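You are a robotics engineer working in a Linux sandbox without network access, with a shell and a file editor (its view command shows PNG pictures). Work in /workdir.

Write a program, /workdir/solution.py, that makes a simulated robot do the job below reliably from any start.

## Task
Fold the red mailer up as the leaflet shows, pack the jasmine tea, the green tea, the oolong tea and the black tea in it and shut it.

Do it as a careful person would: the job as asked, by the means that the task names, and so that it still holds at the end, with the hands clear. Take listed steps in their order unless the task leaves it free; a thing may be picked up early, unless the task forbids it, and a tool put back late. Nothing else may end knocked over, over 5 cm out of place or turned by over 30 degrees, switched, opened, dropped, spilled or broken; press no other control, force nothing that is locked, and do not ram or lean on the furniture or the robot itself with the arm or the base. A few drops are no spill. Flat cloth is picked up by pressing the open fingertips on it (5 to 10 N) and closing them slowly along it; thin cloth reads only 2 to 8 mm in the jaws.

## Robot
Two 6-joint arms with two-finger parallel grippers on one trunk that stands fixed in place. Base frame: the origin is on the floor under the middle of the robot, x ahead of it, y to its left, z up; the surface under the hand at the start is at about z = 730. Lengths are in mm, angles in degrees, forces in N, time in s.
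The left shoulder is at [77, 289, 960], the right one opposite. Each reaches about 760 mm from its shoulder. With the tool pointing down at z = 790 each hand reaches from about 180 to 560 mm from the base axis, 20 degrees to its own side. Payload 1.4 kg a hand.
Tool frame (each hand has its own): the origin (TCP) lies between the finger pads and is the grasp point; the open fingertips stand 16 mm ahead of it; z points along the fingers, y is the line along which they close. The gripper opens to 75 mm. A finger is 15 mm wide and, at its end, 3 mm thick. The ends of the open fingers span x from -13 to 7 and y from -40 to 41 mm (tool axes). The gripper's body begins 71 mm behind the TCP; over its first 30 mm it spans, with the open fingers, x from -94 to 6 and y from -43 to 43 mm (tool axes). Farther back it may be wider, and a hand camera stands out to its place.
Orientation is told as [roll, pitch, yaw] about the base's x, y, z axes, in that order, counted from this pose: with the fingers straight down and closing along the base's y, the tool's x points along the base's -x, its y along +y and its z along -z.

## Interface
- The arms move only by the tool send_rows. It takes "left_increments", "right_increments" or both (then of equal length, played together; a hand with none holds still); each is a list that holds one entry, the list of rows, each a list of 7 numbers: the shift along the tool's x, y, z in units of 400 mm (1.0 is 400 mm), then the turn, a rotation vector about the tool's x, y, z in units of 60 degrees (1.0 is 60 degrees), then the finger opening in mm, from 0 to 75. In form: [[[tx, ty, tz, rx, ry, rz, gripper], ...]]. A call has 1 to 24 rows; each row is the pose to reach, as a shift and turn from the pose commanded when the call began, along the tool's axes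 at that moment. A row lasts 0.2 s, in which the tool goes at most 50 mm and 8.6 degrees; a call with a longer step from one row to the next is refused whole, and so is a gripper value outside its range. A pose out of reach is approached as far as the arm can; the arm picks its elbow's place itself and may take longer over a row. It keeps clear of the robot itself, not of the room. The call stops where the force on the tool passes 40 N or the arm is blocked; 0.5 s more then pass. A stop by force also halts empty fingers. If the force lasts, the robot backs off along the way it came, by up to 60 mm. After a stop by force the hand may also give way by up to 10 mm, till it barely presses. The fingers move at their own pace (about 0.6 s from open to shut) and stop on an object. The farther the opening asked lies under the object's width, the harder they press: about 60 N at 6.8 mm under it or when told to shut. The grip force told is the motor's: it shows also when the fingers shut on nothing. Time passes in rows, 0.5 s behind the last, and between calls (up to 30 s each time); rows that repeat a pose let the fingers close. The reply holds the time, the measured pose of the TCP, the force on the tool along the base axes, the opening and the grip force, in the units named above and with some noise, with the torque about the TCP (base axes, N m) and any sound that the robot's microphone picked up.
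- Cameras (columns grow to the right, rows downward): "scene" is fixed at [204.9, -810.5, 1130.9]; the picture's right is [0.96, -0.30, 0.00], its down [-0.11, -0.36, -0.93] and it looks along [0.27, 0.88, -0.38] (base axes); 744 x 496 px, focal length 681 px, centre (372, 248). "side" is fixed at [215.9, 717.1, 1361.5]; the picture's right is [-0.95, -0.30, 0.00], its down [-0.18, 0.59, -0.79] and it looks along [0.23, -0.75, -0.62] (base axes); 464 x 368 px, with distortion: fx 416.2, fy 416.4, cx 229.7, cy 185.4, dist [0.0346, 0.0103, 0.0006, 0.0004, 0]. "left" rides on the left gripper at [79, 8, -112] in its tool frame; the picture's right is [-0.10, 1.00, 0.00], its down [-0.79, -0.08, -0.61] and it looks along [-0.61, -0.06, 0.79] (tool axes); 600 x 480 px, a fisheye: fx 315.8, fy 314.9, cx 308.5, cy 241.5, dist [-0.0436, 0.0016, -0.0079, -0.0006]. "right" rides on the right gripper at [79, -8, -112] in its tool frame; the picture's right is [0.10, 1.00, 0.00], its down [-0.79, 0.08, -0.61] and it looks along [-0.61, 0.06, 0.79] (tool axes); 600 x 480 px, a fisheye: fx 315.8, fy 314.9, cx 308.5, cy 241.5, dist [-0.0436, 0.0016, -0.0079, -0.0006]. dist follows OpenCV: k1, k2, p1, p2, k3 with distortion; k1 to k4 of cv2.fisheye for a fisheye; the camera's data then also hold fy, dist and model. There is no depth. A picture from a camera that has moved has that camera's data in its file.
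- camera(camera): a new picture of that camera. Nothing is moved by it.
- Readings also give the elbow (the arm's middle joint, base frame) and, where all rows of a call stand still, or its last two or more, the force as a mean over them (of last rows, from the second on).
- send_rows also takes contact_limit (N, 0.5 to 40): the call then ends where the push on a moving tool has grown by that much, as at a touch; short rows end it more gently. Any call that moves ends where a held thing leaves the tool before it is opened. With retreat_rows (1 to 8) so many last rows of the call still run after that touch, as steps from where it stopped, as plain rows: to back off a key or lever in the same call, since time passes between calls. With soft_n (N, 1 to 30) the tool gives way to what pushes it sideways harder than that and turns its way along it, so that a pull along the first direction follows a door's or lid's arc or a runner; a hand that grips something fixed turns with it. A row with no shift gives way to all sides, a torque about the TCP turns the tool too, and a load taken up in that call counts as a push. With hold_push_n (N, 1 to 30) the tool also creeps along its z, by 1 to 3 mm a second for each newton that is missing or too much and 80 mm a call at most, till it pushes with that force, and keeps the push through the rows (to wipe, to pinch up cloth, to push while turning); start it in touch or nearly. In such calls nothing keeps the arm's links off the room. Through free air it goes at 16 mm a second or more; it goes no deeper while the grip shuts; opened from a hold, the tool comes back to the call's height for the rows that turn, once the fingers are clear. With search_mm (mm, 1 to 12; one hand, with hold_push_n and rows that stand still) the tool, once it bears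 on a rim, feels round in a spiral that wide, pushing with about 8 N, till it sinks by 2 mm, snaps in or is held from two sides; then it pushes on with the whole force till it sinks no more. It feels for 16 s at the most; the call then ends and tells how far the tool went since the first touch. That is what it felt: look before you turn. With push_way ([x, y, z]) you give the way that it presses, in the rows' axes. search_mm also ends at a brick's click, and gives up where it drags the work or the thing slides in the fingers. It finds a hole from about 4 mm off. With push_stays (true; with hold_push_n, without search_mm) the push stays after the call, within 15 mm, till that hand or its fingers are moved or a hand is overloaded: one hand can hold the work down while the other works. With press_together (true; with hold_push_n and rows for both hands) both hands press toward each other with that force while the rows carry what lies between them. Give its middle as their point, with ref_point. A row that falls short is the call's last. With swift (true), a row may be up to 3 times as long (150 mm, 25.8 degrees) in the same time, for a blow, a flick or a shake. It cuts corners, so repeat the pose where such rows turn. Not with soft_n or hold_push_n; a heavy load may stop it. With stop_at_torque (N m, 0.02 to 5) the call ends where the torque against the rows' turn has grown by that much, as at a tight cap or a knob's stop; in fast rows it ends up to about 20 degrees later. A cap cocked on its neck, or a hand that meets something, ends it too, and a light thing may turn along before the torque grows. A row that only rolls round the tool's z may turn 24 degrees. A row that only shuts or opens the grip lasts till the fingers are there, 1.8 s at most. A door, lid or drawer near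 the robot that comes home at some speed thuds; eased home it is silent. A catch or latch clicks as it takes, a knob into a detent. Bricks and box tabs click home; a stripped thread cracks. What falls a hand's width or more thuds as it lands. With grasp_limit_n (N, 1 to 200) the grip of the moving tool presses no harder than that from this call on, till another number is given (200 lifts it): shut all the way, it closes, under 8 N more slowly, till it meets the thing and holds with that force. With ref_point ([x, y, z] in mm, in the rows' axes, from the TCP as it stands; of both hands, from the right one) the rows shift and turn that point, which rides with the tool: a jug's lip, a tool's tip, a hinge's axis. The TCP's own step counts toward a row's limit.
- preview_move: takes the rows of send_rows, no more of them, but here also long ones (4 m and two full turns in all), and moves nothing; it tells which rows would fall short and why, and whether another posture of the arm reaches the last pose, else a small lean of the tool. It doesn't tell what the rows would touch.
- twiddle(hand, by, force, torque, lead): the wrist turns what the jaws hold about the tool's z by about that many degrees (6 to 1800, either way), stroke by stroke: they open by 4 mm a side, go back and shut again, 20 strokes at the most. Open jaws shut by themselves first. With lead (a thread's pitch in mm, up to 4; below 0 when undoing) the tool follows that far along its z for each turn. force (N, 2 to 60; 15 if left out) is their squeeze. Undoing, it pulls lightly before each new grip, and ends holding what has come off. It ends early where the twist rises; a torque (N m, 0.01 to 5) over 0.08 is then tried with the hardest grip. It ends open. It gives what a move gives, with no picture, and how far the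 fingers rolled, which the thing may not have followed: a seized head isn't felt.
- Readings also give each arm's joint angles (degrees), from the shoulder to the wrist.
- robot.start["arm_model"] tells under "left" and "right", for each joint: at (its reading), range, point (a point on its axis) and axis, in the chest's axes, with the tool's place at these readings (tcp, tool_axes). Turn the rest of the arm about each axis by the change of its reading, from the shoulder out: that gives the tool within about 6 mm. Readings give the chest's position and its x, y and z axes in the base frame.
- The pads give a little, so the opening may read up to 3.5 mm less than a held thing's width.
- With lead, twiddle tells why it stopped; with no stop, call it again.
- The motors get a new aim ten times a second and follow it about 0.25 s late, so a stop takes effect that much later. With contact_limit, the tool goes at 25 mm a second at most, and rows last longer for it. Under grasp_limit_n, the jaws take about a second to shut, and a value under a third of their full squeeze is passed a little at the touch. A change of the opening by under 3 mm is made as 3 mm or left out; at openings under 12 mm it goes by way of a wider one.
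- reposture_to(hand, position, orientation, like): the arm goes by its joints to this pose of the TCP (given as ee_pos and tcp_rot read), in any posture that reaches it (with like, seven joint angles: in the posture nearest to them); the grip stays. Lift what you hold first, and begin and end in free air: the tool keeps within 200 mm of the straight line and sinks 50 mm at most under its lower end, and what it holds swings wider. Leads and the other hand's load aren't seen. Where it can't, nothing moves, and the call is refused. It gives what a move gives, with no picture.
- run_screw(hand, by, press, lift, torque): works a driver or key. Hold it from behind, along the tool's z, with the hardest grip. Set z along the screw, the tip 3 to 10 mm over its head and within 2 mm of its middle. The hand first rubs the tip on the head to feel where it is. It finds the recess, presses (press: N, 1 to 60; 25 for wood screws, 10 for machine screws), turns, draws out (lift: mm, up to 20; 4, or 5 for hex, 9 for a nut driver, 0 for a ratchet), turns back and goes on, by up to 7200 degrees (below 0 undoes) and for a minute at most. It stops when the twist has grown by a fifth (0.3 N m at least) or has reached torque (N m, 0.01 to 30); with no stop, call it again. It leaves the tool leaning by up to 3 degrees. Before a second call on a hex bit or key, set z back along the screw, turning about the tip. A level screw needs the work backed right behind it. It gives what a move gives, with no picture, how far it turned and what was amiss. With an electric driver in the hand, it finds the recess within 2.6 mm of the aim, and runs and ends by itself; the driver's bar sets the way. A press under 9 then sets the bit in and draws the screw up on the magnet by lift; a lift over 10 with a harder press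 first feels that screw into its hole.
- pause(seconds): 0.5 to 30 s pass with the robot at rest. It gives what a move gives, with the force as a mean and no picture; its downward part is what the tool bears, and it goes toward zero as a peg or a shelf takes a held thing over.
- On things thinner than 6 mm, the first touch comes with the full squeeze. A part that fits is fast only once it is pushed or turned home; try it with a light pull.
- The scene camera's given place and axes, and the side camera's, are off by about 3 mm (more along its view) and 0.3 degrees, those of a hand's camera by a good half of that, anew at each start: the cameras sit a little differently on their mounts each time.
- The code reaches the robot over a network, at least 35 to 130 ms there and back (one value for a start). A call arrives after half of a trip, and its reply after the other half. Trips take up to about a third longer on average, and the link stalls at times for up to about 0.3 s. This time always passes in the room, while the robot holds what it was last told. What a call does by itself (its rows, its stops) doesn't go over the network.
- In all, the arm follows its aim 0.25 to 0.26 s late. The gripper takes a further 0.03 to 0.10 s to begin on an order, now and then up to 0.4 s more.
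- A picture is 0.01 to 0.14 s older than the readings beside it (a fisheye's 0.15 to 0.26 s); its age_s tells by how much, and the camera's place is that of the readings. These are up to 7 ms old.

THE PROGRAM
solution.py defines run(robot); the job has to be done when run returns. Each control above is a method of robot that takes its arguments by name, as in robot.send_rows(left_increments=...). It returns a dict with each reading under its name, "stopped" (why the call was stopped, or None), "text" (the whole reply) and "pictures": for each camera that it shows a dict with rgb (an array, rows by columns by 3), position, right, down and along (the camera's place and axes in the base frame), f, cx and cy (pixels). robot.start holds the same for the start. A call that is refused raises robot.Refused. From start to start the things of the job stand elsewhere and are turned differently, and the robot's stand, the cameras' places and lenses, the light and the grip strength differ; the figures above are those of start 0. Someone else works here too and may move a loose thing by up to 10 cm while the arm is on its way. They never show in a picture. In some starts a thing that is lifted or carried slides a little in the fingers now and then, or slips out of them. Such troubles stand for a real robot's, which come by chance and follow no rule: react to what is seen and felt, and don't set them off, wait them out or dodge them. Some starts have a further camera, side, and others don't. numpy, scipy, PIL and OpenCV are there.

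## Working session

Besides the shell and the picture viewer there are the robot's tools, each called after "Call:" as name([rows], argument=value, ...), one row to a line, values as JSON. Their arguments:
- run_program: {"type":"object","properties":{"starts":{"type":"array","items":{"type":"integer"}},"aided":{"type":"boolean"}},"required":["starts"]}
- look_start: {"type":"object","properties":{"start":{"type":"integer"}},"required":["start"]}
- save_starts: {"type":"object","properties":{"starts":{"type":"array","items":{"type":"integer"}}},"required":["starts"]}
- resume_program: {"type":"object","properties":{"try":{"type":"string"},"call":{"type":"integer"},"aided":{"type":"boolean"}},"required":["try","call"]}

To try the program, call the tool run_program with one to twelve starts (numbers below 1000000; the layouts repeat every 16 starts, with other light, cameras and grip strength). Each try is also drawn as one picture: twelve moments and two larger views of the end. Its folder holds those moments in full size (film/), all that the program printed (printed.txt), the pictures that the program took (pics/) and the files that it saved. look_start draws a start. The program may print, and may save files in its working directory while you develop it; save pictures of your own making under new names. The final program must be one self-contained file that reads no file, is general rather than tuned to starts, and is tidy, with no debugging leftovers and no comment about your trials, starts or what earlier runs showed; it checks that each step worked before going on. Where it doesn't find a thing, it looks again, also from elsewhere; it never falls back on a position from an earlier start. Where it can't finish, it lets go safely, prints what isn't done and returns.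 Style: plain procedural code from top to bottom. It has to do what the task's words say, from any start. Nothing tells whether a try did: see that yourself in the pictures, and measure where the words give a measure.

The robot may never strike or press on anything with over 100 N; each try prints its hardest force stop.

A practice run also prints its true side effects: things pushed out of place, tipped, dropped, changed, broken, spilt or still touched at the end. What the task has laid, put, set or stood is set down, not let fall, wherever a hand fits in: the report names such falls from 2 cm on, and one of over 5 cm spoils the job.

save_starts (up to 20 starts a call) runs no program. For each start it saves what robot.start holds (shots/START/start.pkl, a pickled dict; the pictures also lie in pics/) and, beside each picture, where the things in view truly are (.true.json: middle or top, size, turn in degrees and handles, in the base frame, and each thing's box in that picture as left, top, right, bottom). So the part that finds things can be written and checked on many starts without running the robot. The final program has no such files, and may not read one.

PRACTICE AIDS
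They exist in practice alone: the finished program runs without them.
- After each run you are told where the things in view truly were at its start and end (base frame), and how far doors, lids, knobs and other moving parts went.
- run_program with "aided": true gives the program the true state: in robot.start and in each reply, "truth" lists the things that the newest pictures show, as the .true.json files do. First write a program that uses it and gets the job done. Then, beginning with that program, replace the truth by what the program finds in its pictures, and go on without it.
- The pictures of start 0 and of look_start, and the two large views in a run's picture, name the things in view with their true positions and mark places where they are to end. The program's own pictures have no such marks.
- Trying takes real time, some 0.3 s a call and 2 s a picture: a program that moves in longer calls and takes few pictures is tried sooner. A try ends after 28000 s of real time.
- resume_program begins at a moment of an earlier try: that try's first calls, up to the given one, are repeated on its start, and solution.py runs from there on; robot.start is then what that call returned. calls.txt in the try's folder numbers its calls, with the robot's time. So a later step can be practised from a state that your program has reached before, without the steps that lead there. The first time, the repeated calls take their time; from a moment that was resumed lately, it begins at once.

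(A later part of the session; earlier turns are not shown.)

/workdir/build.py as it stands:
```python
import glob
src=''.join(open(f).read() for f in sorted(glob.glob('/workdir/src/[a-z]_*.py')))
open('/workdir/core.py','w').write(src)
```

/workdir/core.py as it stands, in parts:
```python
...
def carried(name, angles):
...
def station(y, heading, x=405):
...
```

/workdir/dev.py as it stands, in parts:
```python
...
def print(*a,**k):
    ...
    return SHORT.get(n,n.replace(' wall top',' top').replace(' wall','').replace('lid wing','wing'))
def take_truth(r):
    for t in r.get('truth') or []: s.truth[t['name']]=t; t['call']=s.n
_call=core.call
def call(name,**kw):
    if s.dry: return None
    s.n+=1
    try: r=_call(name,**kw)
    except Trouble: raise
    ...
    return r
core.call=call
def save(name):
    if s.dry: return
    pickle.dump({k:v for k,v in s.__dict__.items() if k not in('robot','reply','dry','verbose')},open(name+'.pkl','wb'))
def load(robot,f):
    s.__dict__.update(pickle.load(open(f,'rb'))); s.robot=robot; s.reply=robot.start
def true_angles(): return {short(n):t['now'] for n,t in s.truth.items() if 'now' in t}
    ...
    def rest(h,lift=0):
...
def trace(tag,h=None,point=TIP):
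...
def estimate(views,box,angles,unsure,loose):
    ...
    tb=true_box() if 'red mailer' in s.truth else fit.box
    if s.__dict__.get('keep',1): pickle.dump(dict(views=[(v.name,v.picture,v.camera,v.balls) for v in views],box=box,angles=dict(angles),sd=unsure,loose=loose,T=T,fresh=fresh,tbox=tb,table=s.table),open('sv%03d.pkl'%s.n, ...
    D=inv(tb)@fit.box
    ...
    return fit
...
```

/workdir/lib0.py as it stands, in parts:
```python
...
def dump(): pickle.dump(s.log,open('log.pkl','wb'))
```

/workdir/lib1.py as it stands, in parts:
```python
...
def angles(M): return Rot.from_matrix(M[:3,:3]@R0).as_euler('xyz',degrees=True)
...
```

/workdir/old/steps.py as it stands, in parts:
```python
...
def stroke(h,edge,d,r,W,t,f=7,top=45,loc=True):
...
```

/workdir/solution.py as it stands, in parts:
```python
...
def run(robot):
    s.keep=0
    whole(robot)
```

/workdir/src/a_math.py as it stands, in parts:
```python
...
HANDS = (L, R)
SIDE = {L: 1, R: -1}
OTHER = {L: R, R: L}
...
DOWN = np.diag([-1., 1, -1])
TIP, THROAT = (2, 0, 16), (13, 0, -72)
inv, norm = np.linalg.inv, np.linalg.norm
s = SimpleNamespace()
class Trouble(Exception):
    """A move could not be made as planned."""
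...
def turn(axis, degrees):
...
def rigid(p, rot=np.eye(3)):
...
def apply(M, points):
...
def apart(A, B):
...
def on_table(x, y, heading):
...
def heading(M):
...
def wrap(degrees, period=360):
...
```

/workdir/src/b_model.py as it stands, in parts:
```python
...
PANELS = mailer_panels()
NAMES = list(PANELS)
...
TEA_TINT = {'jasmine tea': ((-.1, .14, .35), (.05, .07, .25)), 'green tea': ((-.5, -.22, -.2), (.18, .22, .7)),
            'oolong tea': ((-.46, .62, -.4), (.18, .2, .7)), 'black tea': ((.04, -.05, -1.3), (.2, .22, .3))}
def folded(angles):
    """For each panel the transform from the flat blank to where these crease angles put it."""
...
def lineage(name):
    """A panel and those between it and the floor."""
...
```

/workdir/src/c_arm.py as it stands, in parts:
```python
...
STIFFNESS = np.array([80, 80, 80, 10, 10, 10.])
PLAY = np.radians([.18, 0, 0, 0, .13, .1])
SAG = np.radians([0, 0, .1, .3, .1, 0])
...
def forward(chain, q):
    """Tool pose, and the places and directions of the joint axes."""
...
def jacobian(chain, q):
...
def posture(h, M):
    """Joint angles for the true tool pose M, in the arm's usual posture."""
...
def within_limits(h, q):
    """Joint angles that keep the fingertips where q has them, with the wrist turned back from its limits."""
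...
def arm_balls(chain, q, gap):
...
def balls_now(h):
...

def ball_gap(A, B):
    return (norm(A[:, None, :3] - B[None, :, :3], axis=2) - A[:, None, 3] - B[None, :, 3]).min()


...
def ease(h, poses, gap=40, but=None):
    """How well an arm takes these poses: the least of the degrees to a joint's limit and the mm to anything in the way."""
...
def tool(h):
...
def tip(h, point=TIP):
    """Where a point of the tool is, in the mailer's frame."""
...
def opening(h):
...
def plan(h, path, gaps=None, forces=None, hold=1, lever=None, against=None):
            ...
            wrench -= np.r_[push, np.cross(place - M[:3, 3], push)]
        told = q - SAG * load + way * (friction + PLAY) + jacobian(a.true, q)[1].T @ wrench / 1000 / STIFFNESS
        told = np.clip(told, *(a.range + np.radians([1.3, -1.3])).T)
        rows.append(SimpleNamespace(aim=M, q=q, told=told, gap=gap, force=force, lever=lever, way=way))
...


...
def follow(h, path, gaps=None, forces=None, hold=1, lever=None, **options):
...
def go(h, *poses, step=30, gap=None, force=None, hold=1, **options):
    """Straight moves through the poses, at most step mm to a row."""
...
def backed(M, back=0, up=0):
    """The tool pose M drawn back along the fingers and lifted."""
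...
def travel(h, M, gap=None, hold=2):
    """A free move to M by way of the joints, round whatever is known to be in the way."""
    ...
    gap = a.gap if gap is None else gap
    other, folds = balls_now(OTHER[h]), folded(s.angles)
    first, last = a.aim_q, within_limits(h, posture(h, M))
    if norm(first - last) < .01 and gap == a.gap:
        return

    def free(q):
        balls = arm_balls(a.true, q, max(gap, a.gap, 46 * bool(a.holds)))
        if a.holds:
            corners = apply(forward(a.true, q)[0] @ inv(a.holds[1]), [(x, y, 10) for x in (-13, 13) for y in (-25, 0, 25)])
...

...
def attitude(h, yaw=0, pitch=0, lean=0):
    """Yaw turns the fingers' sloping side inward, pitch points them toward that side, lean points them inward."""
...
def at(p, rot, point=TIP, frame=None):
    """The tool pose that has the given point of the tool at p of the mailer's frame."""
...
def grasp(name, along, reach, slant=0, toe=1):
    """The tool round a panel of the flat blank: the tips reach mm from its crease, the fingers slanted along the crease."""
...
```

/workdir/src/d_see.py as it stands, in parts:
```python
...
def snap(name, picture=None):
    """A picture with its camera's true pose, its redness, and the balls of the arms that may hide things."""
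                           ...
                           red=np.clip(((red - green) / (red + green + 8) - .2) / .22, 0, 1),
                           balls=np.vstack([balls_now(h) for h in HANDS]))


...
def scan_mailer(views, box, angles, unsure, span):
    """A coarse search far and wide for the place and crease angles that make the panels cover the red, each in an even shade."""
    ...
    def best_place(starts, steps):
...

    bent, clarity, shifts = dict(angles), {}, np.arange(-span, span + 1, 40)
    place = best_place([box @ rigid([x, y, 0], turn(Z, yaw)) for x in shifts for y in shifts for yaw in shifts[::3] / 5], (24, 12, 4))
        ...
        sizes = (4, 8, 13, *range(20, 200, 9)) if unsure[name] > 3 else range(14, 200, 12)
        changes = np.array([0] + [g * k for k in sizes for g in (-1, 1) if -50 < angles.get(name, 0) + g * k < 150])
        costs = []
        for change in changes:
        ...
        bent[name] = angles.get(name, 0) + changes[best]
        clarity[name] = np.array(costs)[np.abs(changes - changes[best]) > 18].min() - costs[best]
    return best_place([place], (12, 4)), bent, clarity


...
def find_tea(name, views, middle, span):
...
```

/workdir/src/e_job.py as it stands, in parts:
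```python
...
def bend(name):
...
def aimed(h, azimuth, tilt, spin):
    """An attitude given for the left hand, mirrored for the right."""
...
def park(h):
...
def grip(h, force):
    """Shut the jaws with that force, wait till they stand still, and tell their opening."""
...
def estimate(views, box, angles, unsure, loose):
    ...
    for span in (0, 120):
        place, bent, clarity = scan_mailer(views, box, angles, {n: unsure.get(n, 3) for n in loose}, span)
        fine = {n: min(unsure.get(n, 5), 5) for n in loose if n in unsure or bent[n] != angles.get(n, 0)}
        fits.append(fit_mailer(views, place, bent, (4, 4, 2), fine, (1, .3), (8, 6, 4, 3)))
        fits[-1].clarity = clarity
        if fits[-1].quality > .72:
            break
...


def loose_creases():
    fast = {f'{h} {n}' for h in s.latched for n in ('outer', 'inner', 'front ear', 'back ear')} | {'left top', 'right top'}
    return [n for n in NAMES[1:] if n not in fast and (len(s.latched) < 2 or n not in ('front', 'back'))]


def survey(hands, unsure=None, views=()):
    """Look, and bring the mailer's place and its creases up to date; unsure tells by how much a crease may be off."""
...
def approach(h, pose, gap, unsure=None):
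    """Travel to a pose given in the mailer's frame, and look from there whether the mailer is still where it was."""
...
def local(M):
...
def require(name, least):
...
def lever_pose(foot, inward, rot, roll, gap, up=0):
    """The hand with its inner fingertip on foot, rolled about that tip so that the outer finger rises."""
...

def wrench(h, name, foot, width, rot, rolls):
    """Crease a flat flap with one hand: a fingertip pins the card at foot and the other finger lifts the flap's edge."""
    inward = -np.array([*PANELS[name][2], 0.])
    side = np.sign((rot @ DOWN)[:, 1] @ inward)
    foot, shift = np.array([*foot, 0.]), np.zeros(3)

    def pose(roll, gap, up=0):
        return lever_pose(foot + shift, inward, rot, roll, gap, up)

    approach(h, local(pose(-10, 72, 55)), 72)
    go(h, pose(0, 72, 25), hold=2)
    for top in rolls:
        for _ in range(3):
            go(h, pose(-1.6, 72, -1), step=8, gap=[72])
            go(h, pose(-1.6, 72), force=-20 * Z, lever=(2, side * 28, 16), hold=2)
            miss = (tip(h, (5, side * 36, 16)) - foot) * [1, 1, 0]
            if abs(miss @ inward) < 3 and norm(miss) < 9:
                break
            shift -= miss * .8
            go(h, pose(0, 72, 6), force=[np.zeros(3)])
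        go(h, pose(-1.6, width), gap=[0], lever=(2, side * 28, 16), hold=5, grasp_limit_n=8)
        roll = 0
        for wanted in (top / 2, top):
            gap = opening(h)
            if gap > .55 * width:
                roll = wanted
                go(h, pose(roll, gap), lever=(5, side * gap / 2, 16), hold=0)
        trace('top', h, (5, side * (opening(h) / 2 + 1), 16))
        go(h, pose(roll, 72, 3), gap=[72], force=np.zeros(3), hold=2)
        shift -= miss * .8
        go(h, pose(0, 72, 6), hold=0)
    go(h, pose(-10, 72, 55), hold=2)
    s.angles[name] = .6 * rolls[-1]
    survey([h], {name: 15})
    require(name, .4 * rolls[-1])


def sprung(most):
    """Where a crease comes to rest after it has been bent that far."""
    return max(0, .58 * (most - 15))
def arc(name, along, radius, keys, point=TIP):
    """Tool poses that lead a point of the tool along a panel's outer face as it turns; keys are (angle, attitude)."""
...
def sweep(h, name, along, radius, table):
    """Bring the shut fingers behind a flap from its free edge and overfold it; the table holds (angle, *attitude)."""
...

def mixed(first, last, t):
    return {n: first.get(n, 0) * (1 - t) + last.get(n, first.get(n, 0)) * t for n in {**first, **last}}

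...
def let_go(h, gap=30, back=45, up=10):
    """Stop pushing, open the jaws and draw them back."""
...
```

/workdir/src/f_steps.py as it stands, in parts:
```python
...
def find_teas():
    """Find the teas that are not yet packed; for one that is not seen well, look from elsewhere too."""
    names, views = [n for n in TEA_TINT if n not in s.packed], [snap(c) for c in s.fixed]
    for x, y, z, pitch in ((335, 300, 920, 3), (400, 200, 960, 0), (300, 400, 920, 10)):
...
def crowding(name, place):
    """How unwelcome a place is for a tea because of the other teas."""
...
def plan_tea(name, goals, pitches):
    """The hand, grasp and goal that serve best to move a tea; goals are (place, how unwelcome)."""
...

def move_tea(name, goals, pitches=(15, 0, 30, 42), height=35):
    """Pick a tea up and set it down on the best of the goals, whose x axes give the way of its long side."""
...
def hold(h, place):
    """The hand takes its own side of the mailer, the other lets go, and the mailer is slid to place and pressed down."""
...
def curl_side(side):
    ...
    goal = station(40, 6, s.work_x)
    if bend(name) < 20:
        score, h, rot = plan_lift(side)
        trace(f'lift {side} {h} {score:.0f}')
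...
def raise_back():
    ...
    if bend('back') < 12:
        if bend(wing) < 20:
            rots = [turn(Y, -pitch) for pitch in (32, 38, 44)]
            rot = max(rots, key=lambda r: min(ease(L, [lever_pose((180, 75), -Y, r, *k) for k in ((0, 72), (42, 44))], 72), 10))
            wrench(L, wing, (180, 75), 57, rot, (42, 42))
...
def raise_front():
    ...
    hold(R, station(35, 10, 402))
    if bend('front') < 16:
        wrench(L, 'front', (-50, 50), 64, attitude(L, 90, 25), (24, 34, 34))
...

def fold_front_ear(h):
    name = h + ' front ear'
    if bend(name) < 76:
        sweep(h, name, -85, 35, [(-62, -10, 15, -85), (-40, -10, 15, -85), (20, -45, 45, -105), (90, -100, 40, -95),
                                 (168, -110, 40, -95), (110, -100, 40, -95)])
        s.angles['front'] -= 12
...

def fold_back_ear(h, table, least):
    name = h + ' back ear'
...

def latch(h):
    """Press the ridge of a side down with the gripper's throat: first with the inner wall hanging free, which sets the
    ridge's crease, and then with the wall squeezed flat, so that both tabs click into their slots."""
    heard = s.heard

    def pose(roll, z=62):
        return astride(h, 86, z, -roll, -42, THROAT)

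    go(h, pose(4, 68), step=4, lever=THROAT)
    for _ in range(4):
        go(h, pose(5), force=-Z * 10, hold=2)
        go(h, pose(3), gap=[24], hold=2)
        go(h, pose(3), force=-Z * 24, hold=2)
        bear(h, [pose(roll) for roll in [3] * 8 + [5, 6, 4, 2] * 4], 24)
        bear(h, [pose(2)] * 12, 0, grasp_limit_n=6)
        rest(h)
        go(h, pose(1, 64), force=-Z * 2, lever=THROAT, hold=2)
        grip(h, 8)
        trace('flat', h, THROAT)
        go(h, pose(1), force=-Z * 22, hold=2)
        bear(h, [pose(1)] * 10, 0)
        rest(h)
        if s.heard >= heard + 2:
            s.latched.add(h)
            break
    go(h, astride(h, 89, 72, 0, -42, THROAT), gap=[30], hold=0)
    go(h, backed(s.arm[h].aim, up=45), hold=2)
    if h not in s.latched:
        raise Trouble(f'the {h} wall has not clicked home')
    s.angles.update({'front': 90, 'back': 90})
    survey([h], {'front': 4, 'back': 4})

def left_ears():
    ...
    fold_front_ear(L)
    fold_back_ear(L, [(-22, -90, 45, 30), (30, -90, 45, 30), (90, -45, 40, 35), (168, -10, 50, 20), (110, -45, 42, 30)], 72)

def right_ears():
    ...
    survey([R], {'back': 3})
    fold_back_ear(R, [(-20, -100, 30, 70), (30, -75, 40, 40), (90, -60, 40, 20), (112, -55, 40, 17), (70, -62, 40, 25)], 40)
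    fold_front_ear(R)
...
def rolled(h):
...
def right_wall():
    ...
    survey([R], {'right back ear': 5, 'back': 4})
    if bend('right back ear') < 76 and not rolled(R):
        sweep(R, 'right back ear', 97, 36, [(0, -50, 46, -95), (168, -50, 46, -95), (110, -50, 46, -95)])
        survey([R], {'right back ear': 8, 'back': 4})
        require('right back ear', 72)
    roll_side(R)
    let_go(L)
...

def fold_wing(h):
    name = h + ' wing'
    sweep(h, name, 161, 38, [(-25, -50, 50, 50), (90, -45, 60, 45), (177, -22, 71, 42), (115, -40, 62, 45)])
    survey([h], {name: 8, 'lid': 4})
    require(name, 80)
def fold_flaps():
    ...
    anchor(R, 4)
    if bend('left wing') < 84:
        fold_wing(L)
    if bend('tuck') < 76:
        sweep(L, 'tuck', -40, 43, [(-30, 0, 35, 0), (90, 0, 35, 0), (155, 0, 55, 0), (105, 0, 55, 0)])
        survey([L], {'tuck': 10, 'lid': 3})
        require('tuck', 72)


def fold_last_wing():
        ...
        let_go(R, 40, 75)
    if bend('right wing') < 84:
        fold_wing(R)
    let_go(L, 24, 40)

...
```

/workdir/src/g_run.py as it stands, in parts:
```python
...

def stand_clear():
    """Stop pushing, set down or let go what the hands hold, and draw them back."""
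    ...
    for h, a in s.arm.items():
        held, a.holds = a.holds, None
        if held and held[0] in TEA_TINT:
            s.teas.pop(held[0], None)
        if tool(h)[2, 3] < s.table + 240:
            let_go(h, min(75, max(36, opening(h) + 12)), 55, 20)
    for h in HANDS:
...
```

```bash
cd /workdir; cat > tmp/au1.py <<'E'
import sys; sys.path.insert(0,'/workdir/tmp')
from opt import *
load('runs/112_start2/c361.pkl'); s.box=station(30,-15); s.teas={}
s.angles.update({'left inner':56,'right inner':57,'right front ear':-33,'front':81})
other=holder(L,s.box@carried('left inner',s.angles)@grasp('left inner',-10,30,25))
T=[(-20, -100, 30, 70), (30, -75, 40, 40), (90, -60, 40, 20), (112, -55, 40, 17), (70, -62, 40, 25)]
for back in (50,60,70):
    print('back',back); audit(R,'right back ear',87,36,T,{**s.angles,'back':back},other)
grid=[(-a,t,-sp) for a in range(-120,-9,15) for t in (25,35,45,55) for sp in range(-20,101,15)]
import itertools
for back in (56,):
  for along in (87,80):
    print('search',back,along); search(R,'right back ear',along,36,[-20,5,30,60,90,112],{**s.angles,'back':back},other,grid)
E
OMP_NUM_THREADS=1 python tmp/au1.py
```

```text
back 50
   -20 > 30 table:14 right_wing:17 right_back_ear:17 j6:19 right_inner:19 right_outer:28
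   30 > 90 right_back_ear:5 right_inner:19 right_wing:28 back:32 right_outer:32 table:33
   90 > 112 right_back_ear:19 right_wing:22 back:30 right_inner:31 lid:35 floor:43
   112 > 70 right_back_ear:4 right_wing:22 right_inner:29 back:30 lid:35 floor:43
back 60
   -20 > 30 right_inner:16 right_wing:16 j6:19 table:19 right_back_ear:24 right_outer:28
   30 > 90 right_back_ear:6 right_inner:16 right_wing:16 back:32 right_outer:32 table:34
   90 > 112 right_wing:7 right_back_ear:19 right_inner:28 back:29 lid:32 floor:41
   112 > 70 right_back_ear:5 right_wing:7 right_inner:27 back:29 lid:32 floor:41
back 70
   -20 > 30 right_inner:13 right_wing:15 j6:18 table:23 right_outer:28 back:30
   30 > 90 right_wing:7 right_back_ear:11 right_inner:13 back:30 right_outer:32 table:34
   90 > 112 right_wing:-0 right_back_ear:20 right_inner:25 back:26 lid:27 tuck:33
   112 > 70 right_wing:-0 right_back_ear:9 right_inner:24 back:26 lid:27 tuck:33
search 56 87
-20 (90, 45, -10) table:17 right_wing:22 right_back_ear:25 right_inner:28
5 (90, 45, -10) right_inner:19 table:25 right_wing:25 right_outer:27
30 (75, 45, -10) right_inner:20 right_wing:24 right_back_ear:28 right_outer:33
60 (60, 45, -10) right_inner:27 right_wing:28 right_back_ear:30 back:33
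90 (60, 45, -10) right_wing:20 right_back_ear:22 right_inner:24 back:32
112 (45, 45, -10) right_back_ear:29 right_wing:29 back:31 right_inner:32
search 56 80
-20 (75, 35, -25) table:11 right_inner:12 right_back_ear:16 right_wing:16
5 (75, 35, -25) right_back_ear:17 right_inner:17 table:20 right_outer:20
30 (60, 35, -25) right_back_ear:15 right_inner:23 right_outer:27 table:29
60 (60, 35, -25) right_back_ear:24 right_wing:27 right_inner:30 back:33
90 (60, 35, -25) right_back_ear:14 right_wing:20 right_inner:32 back:32
112 (45, 35, -25) right_wing:21 right_back_ear:27 back:31 lid:36
```

```bash
cd /workdir; cat > tmp/ed.py <<'E'
FILES={k:'/workdir/src/'+v for k,v in dict(a='a_math.py',b='b_model.py',c='c_arm.py',d='d_see.py',e='e_job.py',f='f_steps.py',g='g_run.py').items()}
FILES['dev']='/workdir/dev.py'
def sub(a,b):
    hits=[(f,open(f).read()) for f in FILES.values()]; n=sum(t.count(a) for f,t in hits)
    assert n==1,(a,n)
    for f,t in hits:
        if a in t: open(f,'w').write(t.replace(a,b))
def body(name,new):
    hits=[f for k,f in FILES.items() if k!='dev' and '\ndef %s('%name in open(f).read()]; assert len(hits)==1,name
    t=open(hits[0]).read(); i=t.index('\ndef %s('%name)+1; j=t.find('\n\n\n',i)
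    new=new.strip('\n')
    if j<0: t=t[:i]+new+'\n' if new else t[:i].rstrip('\n')+'\n'
    else: t=t[:i]+new+t[j:] if new else t[:i]+t[j+3:]
    open(hits[0],'w').write(t)
E
cat > tmp/e1.py <<'E'
from ed import *
# occluders
sub("""                           balls=np.vstack([balls_now(h) for h in HANDS]))""","""                           balls=np.vstack([part(h) for h in HANDS for part in (balls_now, upper_arm)]))""")
sub("""def ball_gap(A, B):""","""def upper_arm(h):
    points = forward(s.arm[h].true, s.arm[h].q)[1]
    return np.c_[np.linspace(points[1], points[2], 8), np.full(8, 42)]


def ball_gap(A, B):""")
sub("""        changes = np.array([0] + [g * k for k in sizes for g in (-1, 1) if -50 < angles.get(name, 0) + g * k < 150])
""","""        low, high = -50 if 'ear' in name else -30 if 'wing' in name else -8, 150 if 'inner' in name else 106
        changes = np.array([0] + [g * k for k in sizes for g in (-1, 1) if low < angles.get(name, 0) + g * k < high])
""")
sub("""        clarity[name] = np.array(costs)[np.abs(changes - changes[best]) > 18].min() - costs[best]
    return best_place([place], (12, 4)), bent, clarity
""","""    return best_place([place], (12, 4)), bent
""")
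sub("bent, clarity, shifts = dict(angles), {}, np.arange(-span, span + 1, 40)","bent, shifts = dict(angles), np.arange(-span, span + 1, 40)")
sub("place, bent, clarity = scan_mailer(","place, bent = scan_mailer(")
sub("        fits[-1].clarity = clarity\n","")
sub("""    return [n for n in NAMES[1:] if n not in fast and""","""    fast |= {n for a in s.arm.values() if a.holds and a.holds[0] in PANELS for n in lineage(a.holds[0]) if 'inner' in n or 'outer' in n}
    return [n for n in NAMES[1:] if n not in fast and""")
# force clip
sub("""        told = q - SAG * load + way * (friction + PLAY) + jacobian(a.true, q)[1].T @ wrench / 1000 / STIFFNESS
""","""        give = jacobian(a.true, q)[1].T @ wrench / 1000 / STIFFNESS
        told = q - SAG * load + way * (friction + PLAY) + give / max(1, np.abs(give).max() / np.radians(11.3))
""")
# idle hand aside
sub("""    other, folds = balls_now(OTHER[h]), folded(s.angles)
    first, last = a.aim_q, within_limits(h, posture(h, M))
    if norm(first - last) < .01 and gap == a.gap:
        return
""","""    first, last = a.aim_q, within_limits(h, posture(h, M))
    if norm(first - last) < .01 and gap == a.gap:
        return
    if tool(OTHER[h])[2, 3] > s.table + 240 and ball_gap(arm_balls(a.true, last, gap), balls_now(OTHER[h])) < 60:
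        travel(OTHER[h], rigid([290, -SIDE[h] * 430, 1010], turn(Y, -25) @ DOWN))
    other, folds = balls_now(OTHER[h]), folded(s.angles)
""")
body('wrench','''
def wrench(h, name, foot, width, rot, rolls):
    """Crease a flat flap with one hand: a fingertip pins the card at foot and the other finger lifts the flap's edge.
    Where that finger slips over the edge, it is dipped lower at the next stroke."""
    inward = -np.array([*PANELS[name][2], 0.])
    side = np.sign((rot @ DOWN)[:, 1] @ inward)
    foot, shift, dip, strokes = np.array([*foot, 0.]), np.zeros(3), -1.8, list(rolls)

    def pose(roll, gap, up=0):
        return lever_pose(foot + shift, inward, rot, roll, gap, up)

    approach(h, local(pose(-10, 72, 55)), 72)
    go(h, pose(0, 72, 25), hold=2)
    while strokes and dip > -7:
        for _ in range(3):
            go(h, pose(dip, 72, -1), step=8, gap=[72])
            go(h, pose(dip, 72), force=-20 * Z, lever=(2, side * 28, 16), hold=2)
            miss = (tip(h, (5, side * 36, 16)) - foot) * [1, 1, 0]
            if abs(miss @ inward) < 3 and norm(miss) < 9:
                break
            shift -= miss * .8
            go(h, pose(0, 72, 6), force=[np.zeros(3)])
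        go(h, pose(dip, width), gap=[0], lever=(2, side * 28, 16), hold=5, grasp_limit_n=8)
        roll = 0
        for wanted in (strokes[0] / 2, strokes[0]):
            gap = opening(h)
            if gap > .55 * width:
                roll = wanted
                go(h, pose(roll, gap), lever=(5, side * gap / 2, 16), hold=0)
        trace('top', h, (5, side * (opening(h) / 2 + 1), 16))
        go(h, pose(roll, 72, 3), gap=[72], force=np.zeros(3), hold=2)
        strokes, dip = (strokes[1:], dip) if roll else (strokes, dip - 1.5)
        shift -= miss * .8
        go(h, pose(0, 72, 6), hold=0)
    go(h, pose(-10, 72, 55), hold=2)
    s.angles[name] = .6 * rolls[-1]
    survey([h], {name: 15})
    require(name, .5 * rolls[-1])
''')
sub("""    if bend(name) < 20:
        score, h, rot""","""    if bend(name) < 23:
        score, h, rot""")
sub("if bend(wing) < 20:","if bend(wing) < 21:")
sub("    if bend('front') < 16:","    if bend('front') < 17:")
sub("""for k in ((0, 72), (42, 44))], 72), 10))""","""for k in ((0, 72), (42, 44))], 72), 5))""")
sub("""def mixed(first, last, t):""","""def fold(h, name, along, radius, table, enough):
    \"\"\"Sweep a flap over till its crease is seen to stay at enough degrees.\"\"\"
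    parent = PANELS[name][0]
    for _ in range(3):
        if bend(name) < enough:
            sweep(h, name, along, radius, table)
            if 'ear' in name and bend(name) > 70 and not s.latched:
                s.angles[parent] -= 12
            survey([h], {name: 10, parent: 8 if 'ear' in name else 4})
    require(name, enough - 6)


def mixed(first, last, t):""")
body('fold_front_ear','''
def fold_front_ear(h):
    fold(h, h + ' front ear', -85, 35, [(-62, -10, 15, -85), (-40, -10, 15, -85), (20, -45, 45, -105), (90, -100, 40, -95),
                                        (168, -110, 40, -95), (110, -100, 40, -95)], 78)
''')
body('fold_back_ear','')
sub("""    fold_back_ear(L, [(-22, -90, 45, 30), (30, -90, 45, 30), (90, -45, 40, 35), (168, -10, 50, 20), (110, -45, 42, 30)], 72)""",
"""    fold(L, 'left back ear', 87, 36, [(-22, -90, 45, 30), (30, -90, 45, 30), (90, -45, 40, 35), (168, -10, 50, 20), (110, -45, 42, 30)], 78)""")
sub("""    fold_back_ear(R, [(-20, -100, 30, 70), (30, -75, 40, 40), (90, -60, 40, 20), (112, -55, 40, 17), (70, -62, 40, 25)], 40)""",
"""    fold(R, 'right back ear', 87, 36, [(-20, -90, 45, 10), (30, -75, 45, 10), (90, -55, 45, 10), (112, -45, 45, 10), (70, -60, 45, 10)], 48)""")
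sub("""    if bend('right back ear') < 76 and not rolled(R):
        sweep(R, 'right back ear', 97, 36, [(0, -50, 46, -95), (168, -50, 46, -95), (110, -50, 46, -95)])
        survey([R], {'right back ear': 8, 'back': 4})
        require('right back ear', 72)
""","""    if not rolled(R):
        fold(R, 'right back ear', 97, 36, [(0, -50, 46, -95), (168, -50, 46, -95), (110, -50, 46, -95)], 78)
""")
body('fold_wing','''
def fold_wing(h):
    fold(h, h + ' wing', 161, 38, [(-25, -50, 50, 50), (90, -45, 60, 45), (177, -22, 71, 42), (115, -40, 62, 45)], 85)
''')
sub("""    if bend('left wing') < 84:
        fold_wing(L)
    if bend('tuck') < 76:
        sweep(L, 'tuck', -40, 43, [(-30, 0, 35, 0), (90, 0, 35, 0), (155, 0, 55, 0), (105, 0, 55, 0)])
        survey([L], {'tuck': 10, 'lid': 3})
        require('tuck', 72)
""","""    fold_wing(L)
    fold(L, 'tuck', -40, 43, [(-30, 0, 35, 0), (90, 0, 35, 0), (155, 0, 55, 0), (105, 0, 55, 0)], 77)
""")
sub("""    if bend('right wing') < 84:
        fold_wing(R)
""","""    fold_wing(R)
""")
body('bear','''
def bear(h, poses):
    """Go through the poses while pressing down with 30 N, and then drop the push; a stop only ends the press."""
    with suppress(Trouble):
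        follow(h, poses, hold=0, hold_push_n=30, push_way=(s.arm[h].command[:3, :3].T @ -Z).tolist())
    trace('bore', h, THROAT)
    rest(h)
''')
body('latch','''
def latch(h):
    """Press the ridge of a side down with the gripper's throat: first with the inner wall hanging free, which sets the
    ridge's crease, and then with the wall squeezed flat, so that both tabs click into their slots."""
    heard, inward = s.heard, s.box[:3, 1] * -SIDE[h] * 2

    def pose(roll, z=62):
        return astride(h, 86, z, -roll, -42, THROAT)

    go(h, pose(4, 68), step=4, lever=THROAT, grasp_limit_n=200)
    for _ in range(5):
        go(h, pose(5), force=-Z * 10, hold=2)
        go(h, pose(3), gap=[24], hold=2)
        go(h, pose(3), force=inward - Z * 24, hold=2)
        bear(h, [pose(roll) for roll in [3] * 8 + [5, 6, 4, 2] * 4])
        go(h, pose(1, 64), force=-Z * 2, lever=THROAT, gap=[18], hold=2)
        go(h, pose(1, 64), gap=[12], hold=1)
        go(h, pose(1, 64), gap=[7], hold=3)
        trace('flat', h, THROAT)
        go(h, pose(1), force=inward - Z * 22, hold=2)
        bear(h, [pose(1)] * 10)
        if s.heard >= heard + 2:
            s.latched.add(h)
            break
    go(h, astride(h, 89, 72, 0, -42, THROAT), gap=[30], hold=0)
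    go(h, backed(s.arm[h].aim, up=45), hold=2)
    if h not in s.latched:
        raise Trouble(f'the {h} wall has not clicked home')
    s.angles.update({'front': 90, 'back': 90})
    survey([h], {'front': 4, 'back': 4})
''')
# teas
body('move_tea','''
def in_box(place):
    return bool(s.latched) and (np.abs(local(place)[:2, 3]) < (56, 88)).all()


def see_tea(h, name, near, span):
    """Bring a tea's place up to date from a hand's camera; tells how far and by what angle it lies from near."""
    place, quality = find_tea(name, [snap(h)], near[:3, 3], (span, span))
    trace(f'close {name} {place[:2, 3]} {heading(place):.0f} {quality:.2f} {apart(place, near)[0]:.0f}')
    if quality < .3:
        s.teas.pop(name, None)
        raise Trouble(f'the {name} is not where it was')
    s.teas[name] = place @ rigid(0, turn(Z, 180 * (abs(wrap(heading(place) - heading(near))) > 90)))
    return apart(s.teas[name], near)


def move_tea(name, goals, pitches=(15, 0, 30, 42), height=35):
    """Pick a tea up and set it down on the best of the goals, whose x axes give the way of its long side."""
    for _ in range(4):
        score, *choice = plan_tea(name, goals, pitches)
        if score < -6:
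            raise Trouble(f'the {name} is out of reach')
        h, G, level, goal = choice
        gap, lift = (58, 70) if in_box(s.teas[name]) else (72, 40)
        park(OTHER[h])
        travel(h, backed(s.teas[name] @ G, 35, lift - 15), gap, hold=3)
        if max(np.divide(see_tea(h, name, s.teas[name], 130), (20, 15))) < 1:
            break
    a, place = s.arm[h], s.teas.pop(name)
    go(h, backed(place @ G, 20, lift - 25), backed(place @ G, 3, 8), place @ G, step=10, hold=2)
    if not 38 < grip(h, 10) < 52:
        raise Trouble(f'the {h} hand has missed the {name}')
    trace('tea', h)
    a.holds = name, level
    go(h, backed(a.aim, lift / 8, lift), step=15)
    M = goal @ level
    if in_box(goal):
        seat = local(goal)
        approach(h, local(backed(M, height / 3, height)), a.gap)
        goal = s.box @ seat
        M = goal @ level
    travel(h, backed(M, height / 3, height), hold=3)
    trace('above', h)
    go(h, backed(M, 3, height / 3), backed(M, up=8), step=10, hold=1)
    go(h, backed(M, up=-1), step=3, hold=2)
    trace('down', h)
    a.holds, s.teas[name] = None, goal
    go(h, a.aim, gap=[54], hold=0)
    go(h, backed(a.aim, 6, height / 2), backed(a.aim, height / 3, height), step=15, hold=3)
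    see_tea(h, name, goal @ rigid(0, turn(Z, 0)), 30)
''')
body('pack','''
def look_into_box(name):
    """Look for a tea in the box, on its floor and on top of the others."""
    travel(L, at([-10, 0, 110], turn(Y, -20)), 75, hold=3)
    views = [snap(L)]
    place, quality = max((find_tea(name, views, apply(s.box, [0, 0, z]), (70, 90)) for z in (2, 22)), key=lambda found: found[1])
    trace(f'inside {name} {local(place)[:3, 3]} {quality:.2f}')
    if quality > .35 and in_box(place):
        s.teas[name] = place
    park(L)


def seated(name, slots):
    offsets = [inv(slot) @ s.teas[name] for slot, _ in slots]
    return any((np.abs(D[:3, 3]) < (15, 10, 5)).all() and abs(wrap(heading(D) - 90, 180)) < 14 for D in offsets)


def pack(name):
    """Lay a tea into the box: two lie side by side on the floor, two on top of them."""
    if max(np.divide(apart(s.box, station(0, 0)), (30, 12))) > 1 or s.arm[R].holds or s.arm[L].holds:
        hold(R, station(0, 0))
        let_go(R)
        survey(HANDS, {'back': 2, 'lid': 3})
    if name not in s.teas:
        look_into_box(name)
    if name not in s.teas:
        find_teas()
    layer, second = divmod(len(s.packed), 2)
    sides = [-s.packed[-1][1]] if second else [1, -1]

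    def slots():
        return [(s.box @ rigid([1, g * 31, 2 + 20 * layer]), 1. * (g * s.teas[name][1, 3] < 0)) for g in sides]

    for _ in range(3):
        if not seated(name, slots()):
            if plan_tea(name, slots(), [36])[0] < 6:
                spots = [on_table(x, np.sign(s.teas[name][1, 3]) * y, 0) for x in (380, 440, 500) for y in (200, 260)]
                move_tea(name, [(spot, crowding(name, spot)) for spot in spots])
            move_tea(name, slots(), [36], 66 - 16 * layer)
    if not seated(name, slots()):
        raise Trouble(f'the {name} does not lie in its place')
    s.packed.append((name, np.sign(local(s.teas.pop(name))[1, 3])))
''')
sub("see_tea(h, name, goal @ rigid(0, turn(Z, 0)), 30)","see_tea(h, name, goal, 30)")
sub("[n for n in TEA_TINT if n not in s.packed]","[n for n in TEA_TINT if n not in dict(s.packed)]")
sub("""        held, a.holds = a.holds, None
        if held and held[0] in TEA_TINT:
            s.teas.pop(held[0], None)
        if tool(h)[2, 3] < s.table + 240:
""","""        if a.holds and a.holds[0] in TEA_TINT and opening(h) > 30:
            put_down(h)
        a.holds = None
        if tool(h)[2, 3] < s.table + 240:
""")
sub("""def stand_clear():""","""def put_down(h):
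    \"\"\"Set the tea that a hand holds on a free spot of the table.\"\"\"
    name, level = s.arm[h].holds
    spots = [on_table(x, SIDE[h] * y, 0) for x in (380, 440, 500) for y in (200, 260)]
    spot = min(spots, key=lambda M: crowding(name, M) + max(0, 190 - norm(local(M)[:2, 3])))
    M = max((spot @ rigid(0, turn(Z, yaw)) @ level for yaw in (90, -90)), key=lambda P: ease(h, [P], 56))
    travel(h, backed(M, 10, 40))
    go(h, M, step=5, hold=2)


def stand_clear():""")
# dev
sub("pickle.dump(dict(views=[(v.name,v.picture,v.camera,v.balls) for v in views]","pickle.dump(dict(views=[(v.name,{**v.picture,'rgb':int(v.picture['rgb'].sum())},v.camera,v.balls) for v in views]")
sub("""    take_truth(r)
    if name!='camera':
""","""    take_truth(r)
    if name=='send_rows' and 'told' in s.__dict__:
        for h,q in s.told.items():
            d=np.degrees(q-s.arm[h].motors)
            if np.abs(d).max()>12 or r['stopped'] and 'blocked' in r['stopped']: print('  off',s.n,h,d,r[h+'_wrist_force'],list(kw)[1:])
    if name!='camera':
""")
sub("core.call=call\n","""core.call=call
_send=core.send
def send(plans,**kw):
    s.told={h:rows[-1].told for h,rows in plans.items()}; return _send(plans,**kw)
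core.send=send
""")
E
cd tmp && python e1.py && cd .. && python build.py && sed -i 's/s.keep=0/s.keep=1/' solution.py && python -c "import solution" && cat > tmp/au2.py <<'E'
import sys; sys.path.insert(0,'/workdir/tmp')
from opt import *
load('runs/112_start2/c361.pkl'); s.box=station(30,-15); s.teas={}
s.angles.update({'left inner':56,'right inner':57,'right front ear':-33,'front':81})
other=holder(L,s.box@carried('left inner',s.angles)@grasp('left inner',-10,30,25))
T=[(-20, -90, 45, 10), (30, -75, 45, 10), (90, -55, 45, 10), (112, -45, 45, 10), (70, -60, 45, 10)]
for back in (48,70):
    print('back',back); audit(R,'right back ear',87,36,T,{**s.angles,'back':back},other)
def off(h,M,F,lever):
    a=s.arm[h]; q=posture(h,M); w=np.r_[F,np.cross(M[:3,:3]@lever,F)]; return np.degrees(jacobian(a.true,q)[1].T@w/1000/STIFFNESS).round(1).tolist()
s.box=station(38,-12,408); print('latch',off(L,astride(L,86,62,-3,-42,THROAT),-Z*24,THROAT))
s.box=station(-25,14); print('latch',off(R,astride(R,86,62,-3,-42,THROAT),-Z*24,THROAT))
s.box=station(35,10,402); B=aimed(L,0,10,-90); print('forced',off(L,arc('front',30,50,[(140,B),(158,B)])[0][-1],s.box[:3,:3]@[.3,0,-.95]*26,TIP))
print('front wrench',off(L,lever_pose((-50,50),X,attitude(L,90,25),0,72),-20*Z,(2,28,16)),off(L,lever_pose((-50,50),X,attitude(L,90,25),34,50),-20*Z,(2,-25,16)))
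s.box=station(40,6,360)
for h,g in ((L,1),(R,-1)):
  for p in (25,41): print('side',off(h,lever_pose((0,g*151),-g*Y,turn(Y,-p),0,72),-20*Z,(2,-g*28,16)),off(h,lever_pose((0,g*151),-g*Y,turn(Y,-p),46,44),-20*Z,(2,-g*22,16)))
E
OMP_NUM_THREADS=1 python tmp/au2.py
```

```text
back 48
   -20 > 30 table:13 right_inner:16 right_back_ear:19 right_wing:22 right_outer:26 back:31
   30 > 90 right_back_ear:8 right_inner:19 right_wing:25 right_outer:32 back:33 table:33
   90 > 112 right_back_ear:21 right_inner:26 back:31 right_front_ear:36 right_wing:36 lid:38
   112 > 70 right_back_ear:8 right_inner:26 back:31 right_front_ear:36 right_wing:36 lid:38
back 70
   -20 > 30 right_wing:11 right_inner:15 table:23 right_outer:28 back:31 right_back_ear:34
   30 > 90 right_back_ear:9 right_wing:10 right_inner:20 back:32 right_outer:32 table:34
   90 > 112 right_wing:5 right_back_ear:20 right_inner:21 back:29 lid:32 right_front_ear:36
   112 > 70 right_wing:5 right_back_ear:9 right_inner:21 back:29 lid:32 right_front_ear:36
latch [0.1, 6.0, 3.3, 13.4, -1.6, 0.4]
latch [0.1, 6.0, 3.3, 13.4, -1.6, 0.4]
forced [-1.6, 6.1, 2.2, -8.2, -1.2, -0.9]
front wrench [0.0, 4.9, 3.1, 8.0, 0.2, 1.4] [0.0, 4.4, 1.5, -10.9, 11.4, -4.0]
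side [0.0, 4.1, 2.8, 8.3, 1.2, -1.4] [0.0, 3.9, 1.1, -9.5, -11.7, 3.1]
side [0.0, 4.1, 2.7, 15.2, -1.5, -2.1] [0.0, 3.7, 1.3, -4.0, -15.1, 2.6]
side [0.0, 4.9, 3.1, 8.3, 1.3, -1.4] [0.0, 4.7, 1.7, -7.9, -12.4, 3.1]
side [0.0, 4.9, 3.2, 15.4, -1.1, -2.1] [0.0, 4.6, 1.9, -1.3, -15.3, 2.6]
```

```bash
cd /workdir; cat > tmp/e2.py <<'E'
from ed import *
sub("""        give = jacobian(a.true, q)[1].T @ wrench / 1000 / STIFFNESS
        told = q - SAG * load + way * (friction + PLAY) + give / max(1, np.abs(give).max() / np.radians(11.3))
""","""        told = q - SAG * load + way * (friction + PLAY) + jacobian(a.true, q)[1].T @ wrench / 1000 / STIFFNESS
""")
sub("force=-20 * Z, lever=(2, side * 28, 16), hold=2)","force=-Z * 10.3 / max(norm(rot[:2, 2]), .515), lever=(2, side * 28, 16), hold=2)")
E
cd tmp && python e2.py && cd .. && python build.py && python -c "import solution"
```

```text
(no output)
```

Call:
run_program(starts=[0,1,3,5,7,8,10,11,12,13,14,15], aided=true)

```text
start 0: the program ran to its end; ended at 743 s after 514 calls; force stops 0; side effects: present front is still touched; picture: runs/113_start0/film.png
truly, at the start (base frame, mm): red mailer middle [413.0, -2.0, 731.0], turned -88.0 degrees; jasmine tea middle [325.0, 313.0, 740.0], turned -120.0 degrees; red mailer inside top [417.0, -2.0, 732.0], turned -88.0 degrees; green tea middle [300.0, -216.0, 740.0], turned 145.0 degrees; oolong tea middle [523.0, 220.0, 740.0], turned 164.0 degrees; black tea middle [454.0, -304.0, 740.0], turned 18.0 degrees; red mailer right inner wall middle [420.0, -187.0, 731.0], turned to 0.0 degrees (shut 90.0, open 0.0); red mailer right front ear middle [333.0, -119.0, 731.0], turned to -0.0 degrees (shut 90.0, open 0.0); red mailer right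 wall top middle [419.0, -155.0, 731.0], turned to 0.0 degrees (shut 90.0, open 0.0); red mailer right outer wall middle [418.0, -123.0, 731.0], turned to -0.0 degrees (shut 90.0, open 0.0); red mailer left front ear middle [325.0, 109.0, 731.0], turned to -0.0 degrees (shut 90.0, open 0.0); red mailer left outer wall middle [408.0, 119.0, 731.0], turned to -0.0 degrees (shut 90.0, open 0.0); red mailer front wall middle [328.0, -5.0, 731.0], turned to 0.0 degrees (shut 90.0, open 0.0); red mailer left wall top middle [407.0, 151.0, 731.0], turned to 0.0 degrees (shut 90.0, open 0.0); red mailer left inner wall middle [406.0, 183.0, 731.0], turned to 0.0 degrees (shut 90.0, open 0.0); red mailer right back ear middle [501.0, -113.0, 731.0], turned to 0.0 degrees (shut 90.0, open 0.0)
truly, at the end (base frame, mm): red mailer middle [427.0, 47.0, 731.0], turned -106.0 degrees; jasmine tea middle [344.0, 341.0, 740.0], turned -82.0 degrees; green tea middle [332.0, -271.0, 740.0], turned 91.0 degrees; oolong tea middle [536.0, 372.0, 740.0], turned -80.0 degrees; black tea middle [454.0, -304.0, 740.0], turned 18.0 degrees; red mailer left inner wall middle [455.0, 145.0, 790.0], turned to 68.6 degrees (shut 90.0, open 0.0); red mailer left front ear middle [420.0, 142.0, 761.0], turned to 89.1 degrees (shut 90.0, open 0.0); red mailer left wall top middle [463.0, 172.0, 779.0], turned to 44.0 degrees (shut 90.0, open 0.0); red mailer front wall middle [371.0, 63.0, 760.0], turned to 86.3 degrees (shut 90.0, open 0.0); red mailer left outer wall middle [458.0, 154.0, 754.0], turned to 49.8 degrees (shut 90.0, open 0.0); red mailer left back ear middle [495.0, 122.0, 767.0], turned to 86.0 degrees (shut 90.0, open 0.0); red mailer back wall middle [492.0, 28.0, 758.0],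 turned to 66.9 degrees (shut 90.0, open 0.0); red mailer left lid wing middle [550.0, 120.0, 838.0], turned to 10.0 degrees (shut 90.0, open 0.0); red mailer lid middle [524.0, 19.0, 836.0], turned to -0.0 degrees (shut 90.0, open 0.0); red mailer right front ear middle [371.0, -30.0, 761.0], turned to 89.3 degrees (shut 90.0, open 0.0); red mailer right back ear middle [445.0, -63.0, 765.0], turned to 61.8 degrees (shut 90.0, open 0.0)
truly, parts that move: red mailer right inner wall turns from 90 (shut) to 0 (open) degrees: 0 at the start, 0 to 122.9 on the way, 57.7 at the end; red mailer right front ear turns from 90 (shut) to 0 (open) degrees: -0 at the start, -63.3 to 166.3 on the way, 89.3 at the end; red mailer right wall top turns from 90 (shut) to 0 (open) degrees: 0 at the start, -0.9 to 9.5 on the way, -0.5 at the end; red mailer right outer wall turns from 90 (shut) to 0 (open) degrees: -0 at the start, -2.2 to 6.5 on the way, 0.8 at the end; red mailer left front ear turns from 90 (shut) to 0 (open) degrees: -0 at the start, -63.3 to 165.7 on the way, 89.1 at the end; red mailer left outer wall turns from 90 (shut) to 0 (open) degrees: -0 at the start, -2.5 to 90.5 on the way, 49.8 at the end; red mailer front wall turns from 90 (shut) to 0 (open) degrees: 0 at the start, 0 to 163.6 on the way, 86.3 at the end; red mailer left wall top turns from 90 (shut) to 0 (open) degrees: 0 at the start, -1.7 to 85.8 on the way, 44 at the end
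283 TROUBLE the crease of the front stands at only 73 degrees [('raise_front', 1590), ('require', 1021)]
464 TROUBLE the move ended early: stopped in row 5 (left hand): the arm was blocked; the commanded pose is now the measured one [('left_wall', 1714), ('la
484 TROUBLE the left hand cannot take that pose [('left_wall', 1709), ('hold', 1435), ('take', 1162), ('approach', 1009), ('travel', 517), ('within_limits
506 TROUBLE the left hand has missed the left inner [('left_wall', 1709), ('hold', 1435), ('take', 1169)]
Stopped because the left hand cannot take that pose. Not done: roll in the left wall, roll in the right wall, pack the jasmine tea, pack the green tea, pack the oolong tea, pack the black tea, fold the flaps of the lid, fold the last wing, shut the lid.

start 1: the program ran to its end; ended at 634 s after 449 calls; force stops 0; side effects: none; picture: runs/113_start1/film.png
truly, at the start (base frame, mm): red mailer middle [333.0, -17.0, 731.0], turned -107.0 degrees; jasmine tea middle [250.0, 349.0, 740.0], turned -163.0 degrees; red mailer inside top [337.0, -19.0, 732.0], turned -107.0 degrees; green tea middle [354.0, -274.0, 740.0], turned 140.0 degrees; oolong tea middle [361.0, 295.0, 740.0], turned -147.0 degrees; black tea middle [464.0, -277.0, 740.0], turned -173.0 degrees; red mailer right back ear middle [381.0, -151.0, 731.0], turned to 0.0 degrees (shut 90.0, open 0.0); red mailer right outer wall middle [298.0, -134.0, 731.0], turned to -0.0 degrees (shut 90.0, open 0.0); red mailer right wall top middle [289.0, -164.0, 731.0], turned to 0.0 degrees (shut 90.0, open 0.0); red mailer right inner wall middle [280.0, -195.0, 731.0], turned to 0.0 degrees (shut 90.0, open 0.0); red mailer right lid wing middle [467.0, -166.0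, 731.0], turned to 0.0 degrees (shut 90.0, open 0.0); red mailer back wall middle [415.0, -42.0, 731.0], turned to -0.0 degrees (shut 90.0, open 0.0); red mailer right front ear middle [220.0, -102.0, 731.0], turned to -0.0 degrees (shut 90.0, open 0.0); red mailer lid middle [496.0, -67.0, 731.0], turned to -0.0 degrees (shut 90.0, open 0.0); red mailer left front ear middle [286.0, 116.0, 731.0], turned to -0.0 degrees (shut 90.0, open 0.0); red mailer left wall top middle [378.0, 130.0, 731.0], turned to 0.0 degrees (shut 90.0, open 0.0)
truly, at the end (base frame, mm): red mailer middle [424.0, 41.0, 731.0], turned -105.0 degrees; jasmine tea middle [250.0, 349.0, 740.0], turned -163.0 degrees; red mailer inside top [428.0, 40.0, 732.0], turned -105.0 degrees; green tea middle [355.0, -286.0, 740.0], turned 91.0 degrees; oolong tea middle [367.0, 340.0, 740.0], turned -82.0 degrees; black tea middle [464.0, -277.0, 740.0], turned -173.0 degrees; red mailer left inner wall middle [450.0, 140.0, 790.0], turned to 67.8 degrees (shut 90.0, open 0.0); red mailer left front ear middle [412.0, 137.0, 763.0], turned to 89.4 degrees (shut 90.0, open 0.0); red mailer left wall top middle [457.0, 167.0, 779.0], turned to 44.8 degrees (shut 90.0, open 0.0); red mailer left outer wall middle [453.0, 149.0, 754.0], turned to 49.7 degrees (shut 90.0, open 0.0); red mailer front wall middle [365.0, 57.0, 760.0], turned to 80.9 degrees (shut 90.0, open 0.0); red mailer left back ear middle [490.0, 118.0, 766.0], turned to 86.0 degrees (shut 90.0, open 0.0); red mailer back wall middle [489.0, 24.0, 758.0], turned to 67.6 degrees (shut 90.0, open 0.0); red mailer left lid wing middle [544.0, 117.0, 839.0], turned to 11.1 degrees (shut 90.0, open 0.0); red mailer lid middle [521.0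, 16.0, 836.0], turned to -0.5 degrees (shut 90.0, open 0.0); red mailer right front ear middle [367.0, -35.0, 763.0], turned to 90.4 degrees (shut 90.0, open 0.0)
truly, parts that move: red mailer right back ear turns from 90 (shut) to 0 (open) degrees: 0 at the start, -7.6 to 118.6 on the way, 62 at the end; red mailer right outer wall turns from 90 (shut) to 0 (open) degrees: -0 at the start, -1.3 to 5.8 on the way, 0.8 at the end; red mailer right wall top turns from 90 (shut) to 0 (open) degrees: 0 at the start, -1 to 13 on the way, -0.3 at the end; red mailer right inner wall turns from 90 (shut) to 0 (open) degrees: 0 at the start, 0 to 123.8 on the way, 59.7 at the end; red mailer right lid wing turns from 90 (shut) to 0 (open) degrees: 0 at the start, 0 to 0.3 on the way, 0.3 at the end; red mailer back wall turns from 90 (shut) to 0 (open) degrees: -0 at the start, -0.5 to 79.1 on the way, 67.6 at the end; red mailer right front ear turns from 90 (shut) to 0 (open) degrees: -0 at the start, -58.3 to 167.4 on the way, 90.4 at the end; red mailer lid turns from 90 (shut) to 0 (open) degrees: -0 at the start, -0.5 to 14 on the way, -0.5 at the end
409 TROUBLE the move ended early: stopped in row 5 (left hand): the arm was blocked; the commanded pose is now the measured one [('left_wall', 1714), ('la
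438 TROUBLE the left hand has missed the left inner [('left_wall', 1709), ('hold', 1435), ('take', 1169)]
441 TROUBLE the left hand cannot take that pose [('stand_clear', 1862), ('let_go', 1214), ('go', 505), ('follow', 495), ('plan', 459), ('within_limits', 2
Stopped because the left hand cannot take that pose. Not done: roll in the left wall, roll in the right wall, pack the jasmine tea, pack the green tea, pack the oolong tea, pack the black tea, fold the flaps of the lid, fold the last wing, shut the lid.

start 3: the program ran to its end; ended at 680 s after 466 calls; force stops 1, the hardest at 40 N; side effects: none; picture: runs/113_start3/film.png
truly, at the start (base frame, mm): red mailer middle [396.0, 21.0, 731.0], turned -90.0 degrees; jasmine tea middle [573.0, 353.0, 740.0], turned -98.0 degrees; red mailer inside top [400.0, 21.0, 732.0], turned -90.0 degrees; green tea middle [296.0, -237.0, 740.0], turned -1.0 degrees; oolong tea middle [545.0, 238.0, 740.0], turned -115.0 degrees; black tea middle [443.0, -276.0, 740.0], turned -45.0 degrees; red mailer left outer wall middle [396.0, 142.0, 731.0], turned to -0.0 degrees (shut 90.0, open 0.0); red mailer right inner wall middle [397.0, -164.0, 731.0], turned to 0.0 degrees (shut 90.0, open 0.0); red mailer left wall top middle [396.0, 174.0, 731.0], turned to 0.0 degrees (shut 90.0, open 0.0); red mailer right wall top middle [397.0, -133.0, 731.0], turned to 0.0 degrees (shut 90.0, open 0.0); red mailer left front ear middle [312.0, 135.0, 731.0], turned to -0.0 degrees (shut 90.0, open 0.0); red mailer right outer wall middle [397.0, -101.0, 731.0], turned to -0.0 degrees (shut 90.0, open 0.0); red mailer left inner wall middle [396.0, 206.0, 731.0], turned to 0.0 degrees (shut 90.0,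 open 0.0); red mailer right front ear middle [313.0, -93.0, 731.0], turned to -0.0 degrees (shut 90.0, open 0.0); red mailer left back ear middle [480.0, 135.0, 731.0], turned to 0.0 degrees (shut 90.0, open 0.0); red mailer right back ear middle [481.0, -93.0, 731.0], turned to 0.0 degrees (shut 90.0, open 0.0)
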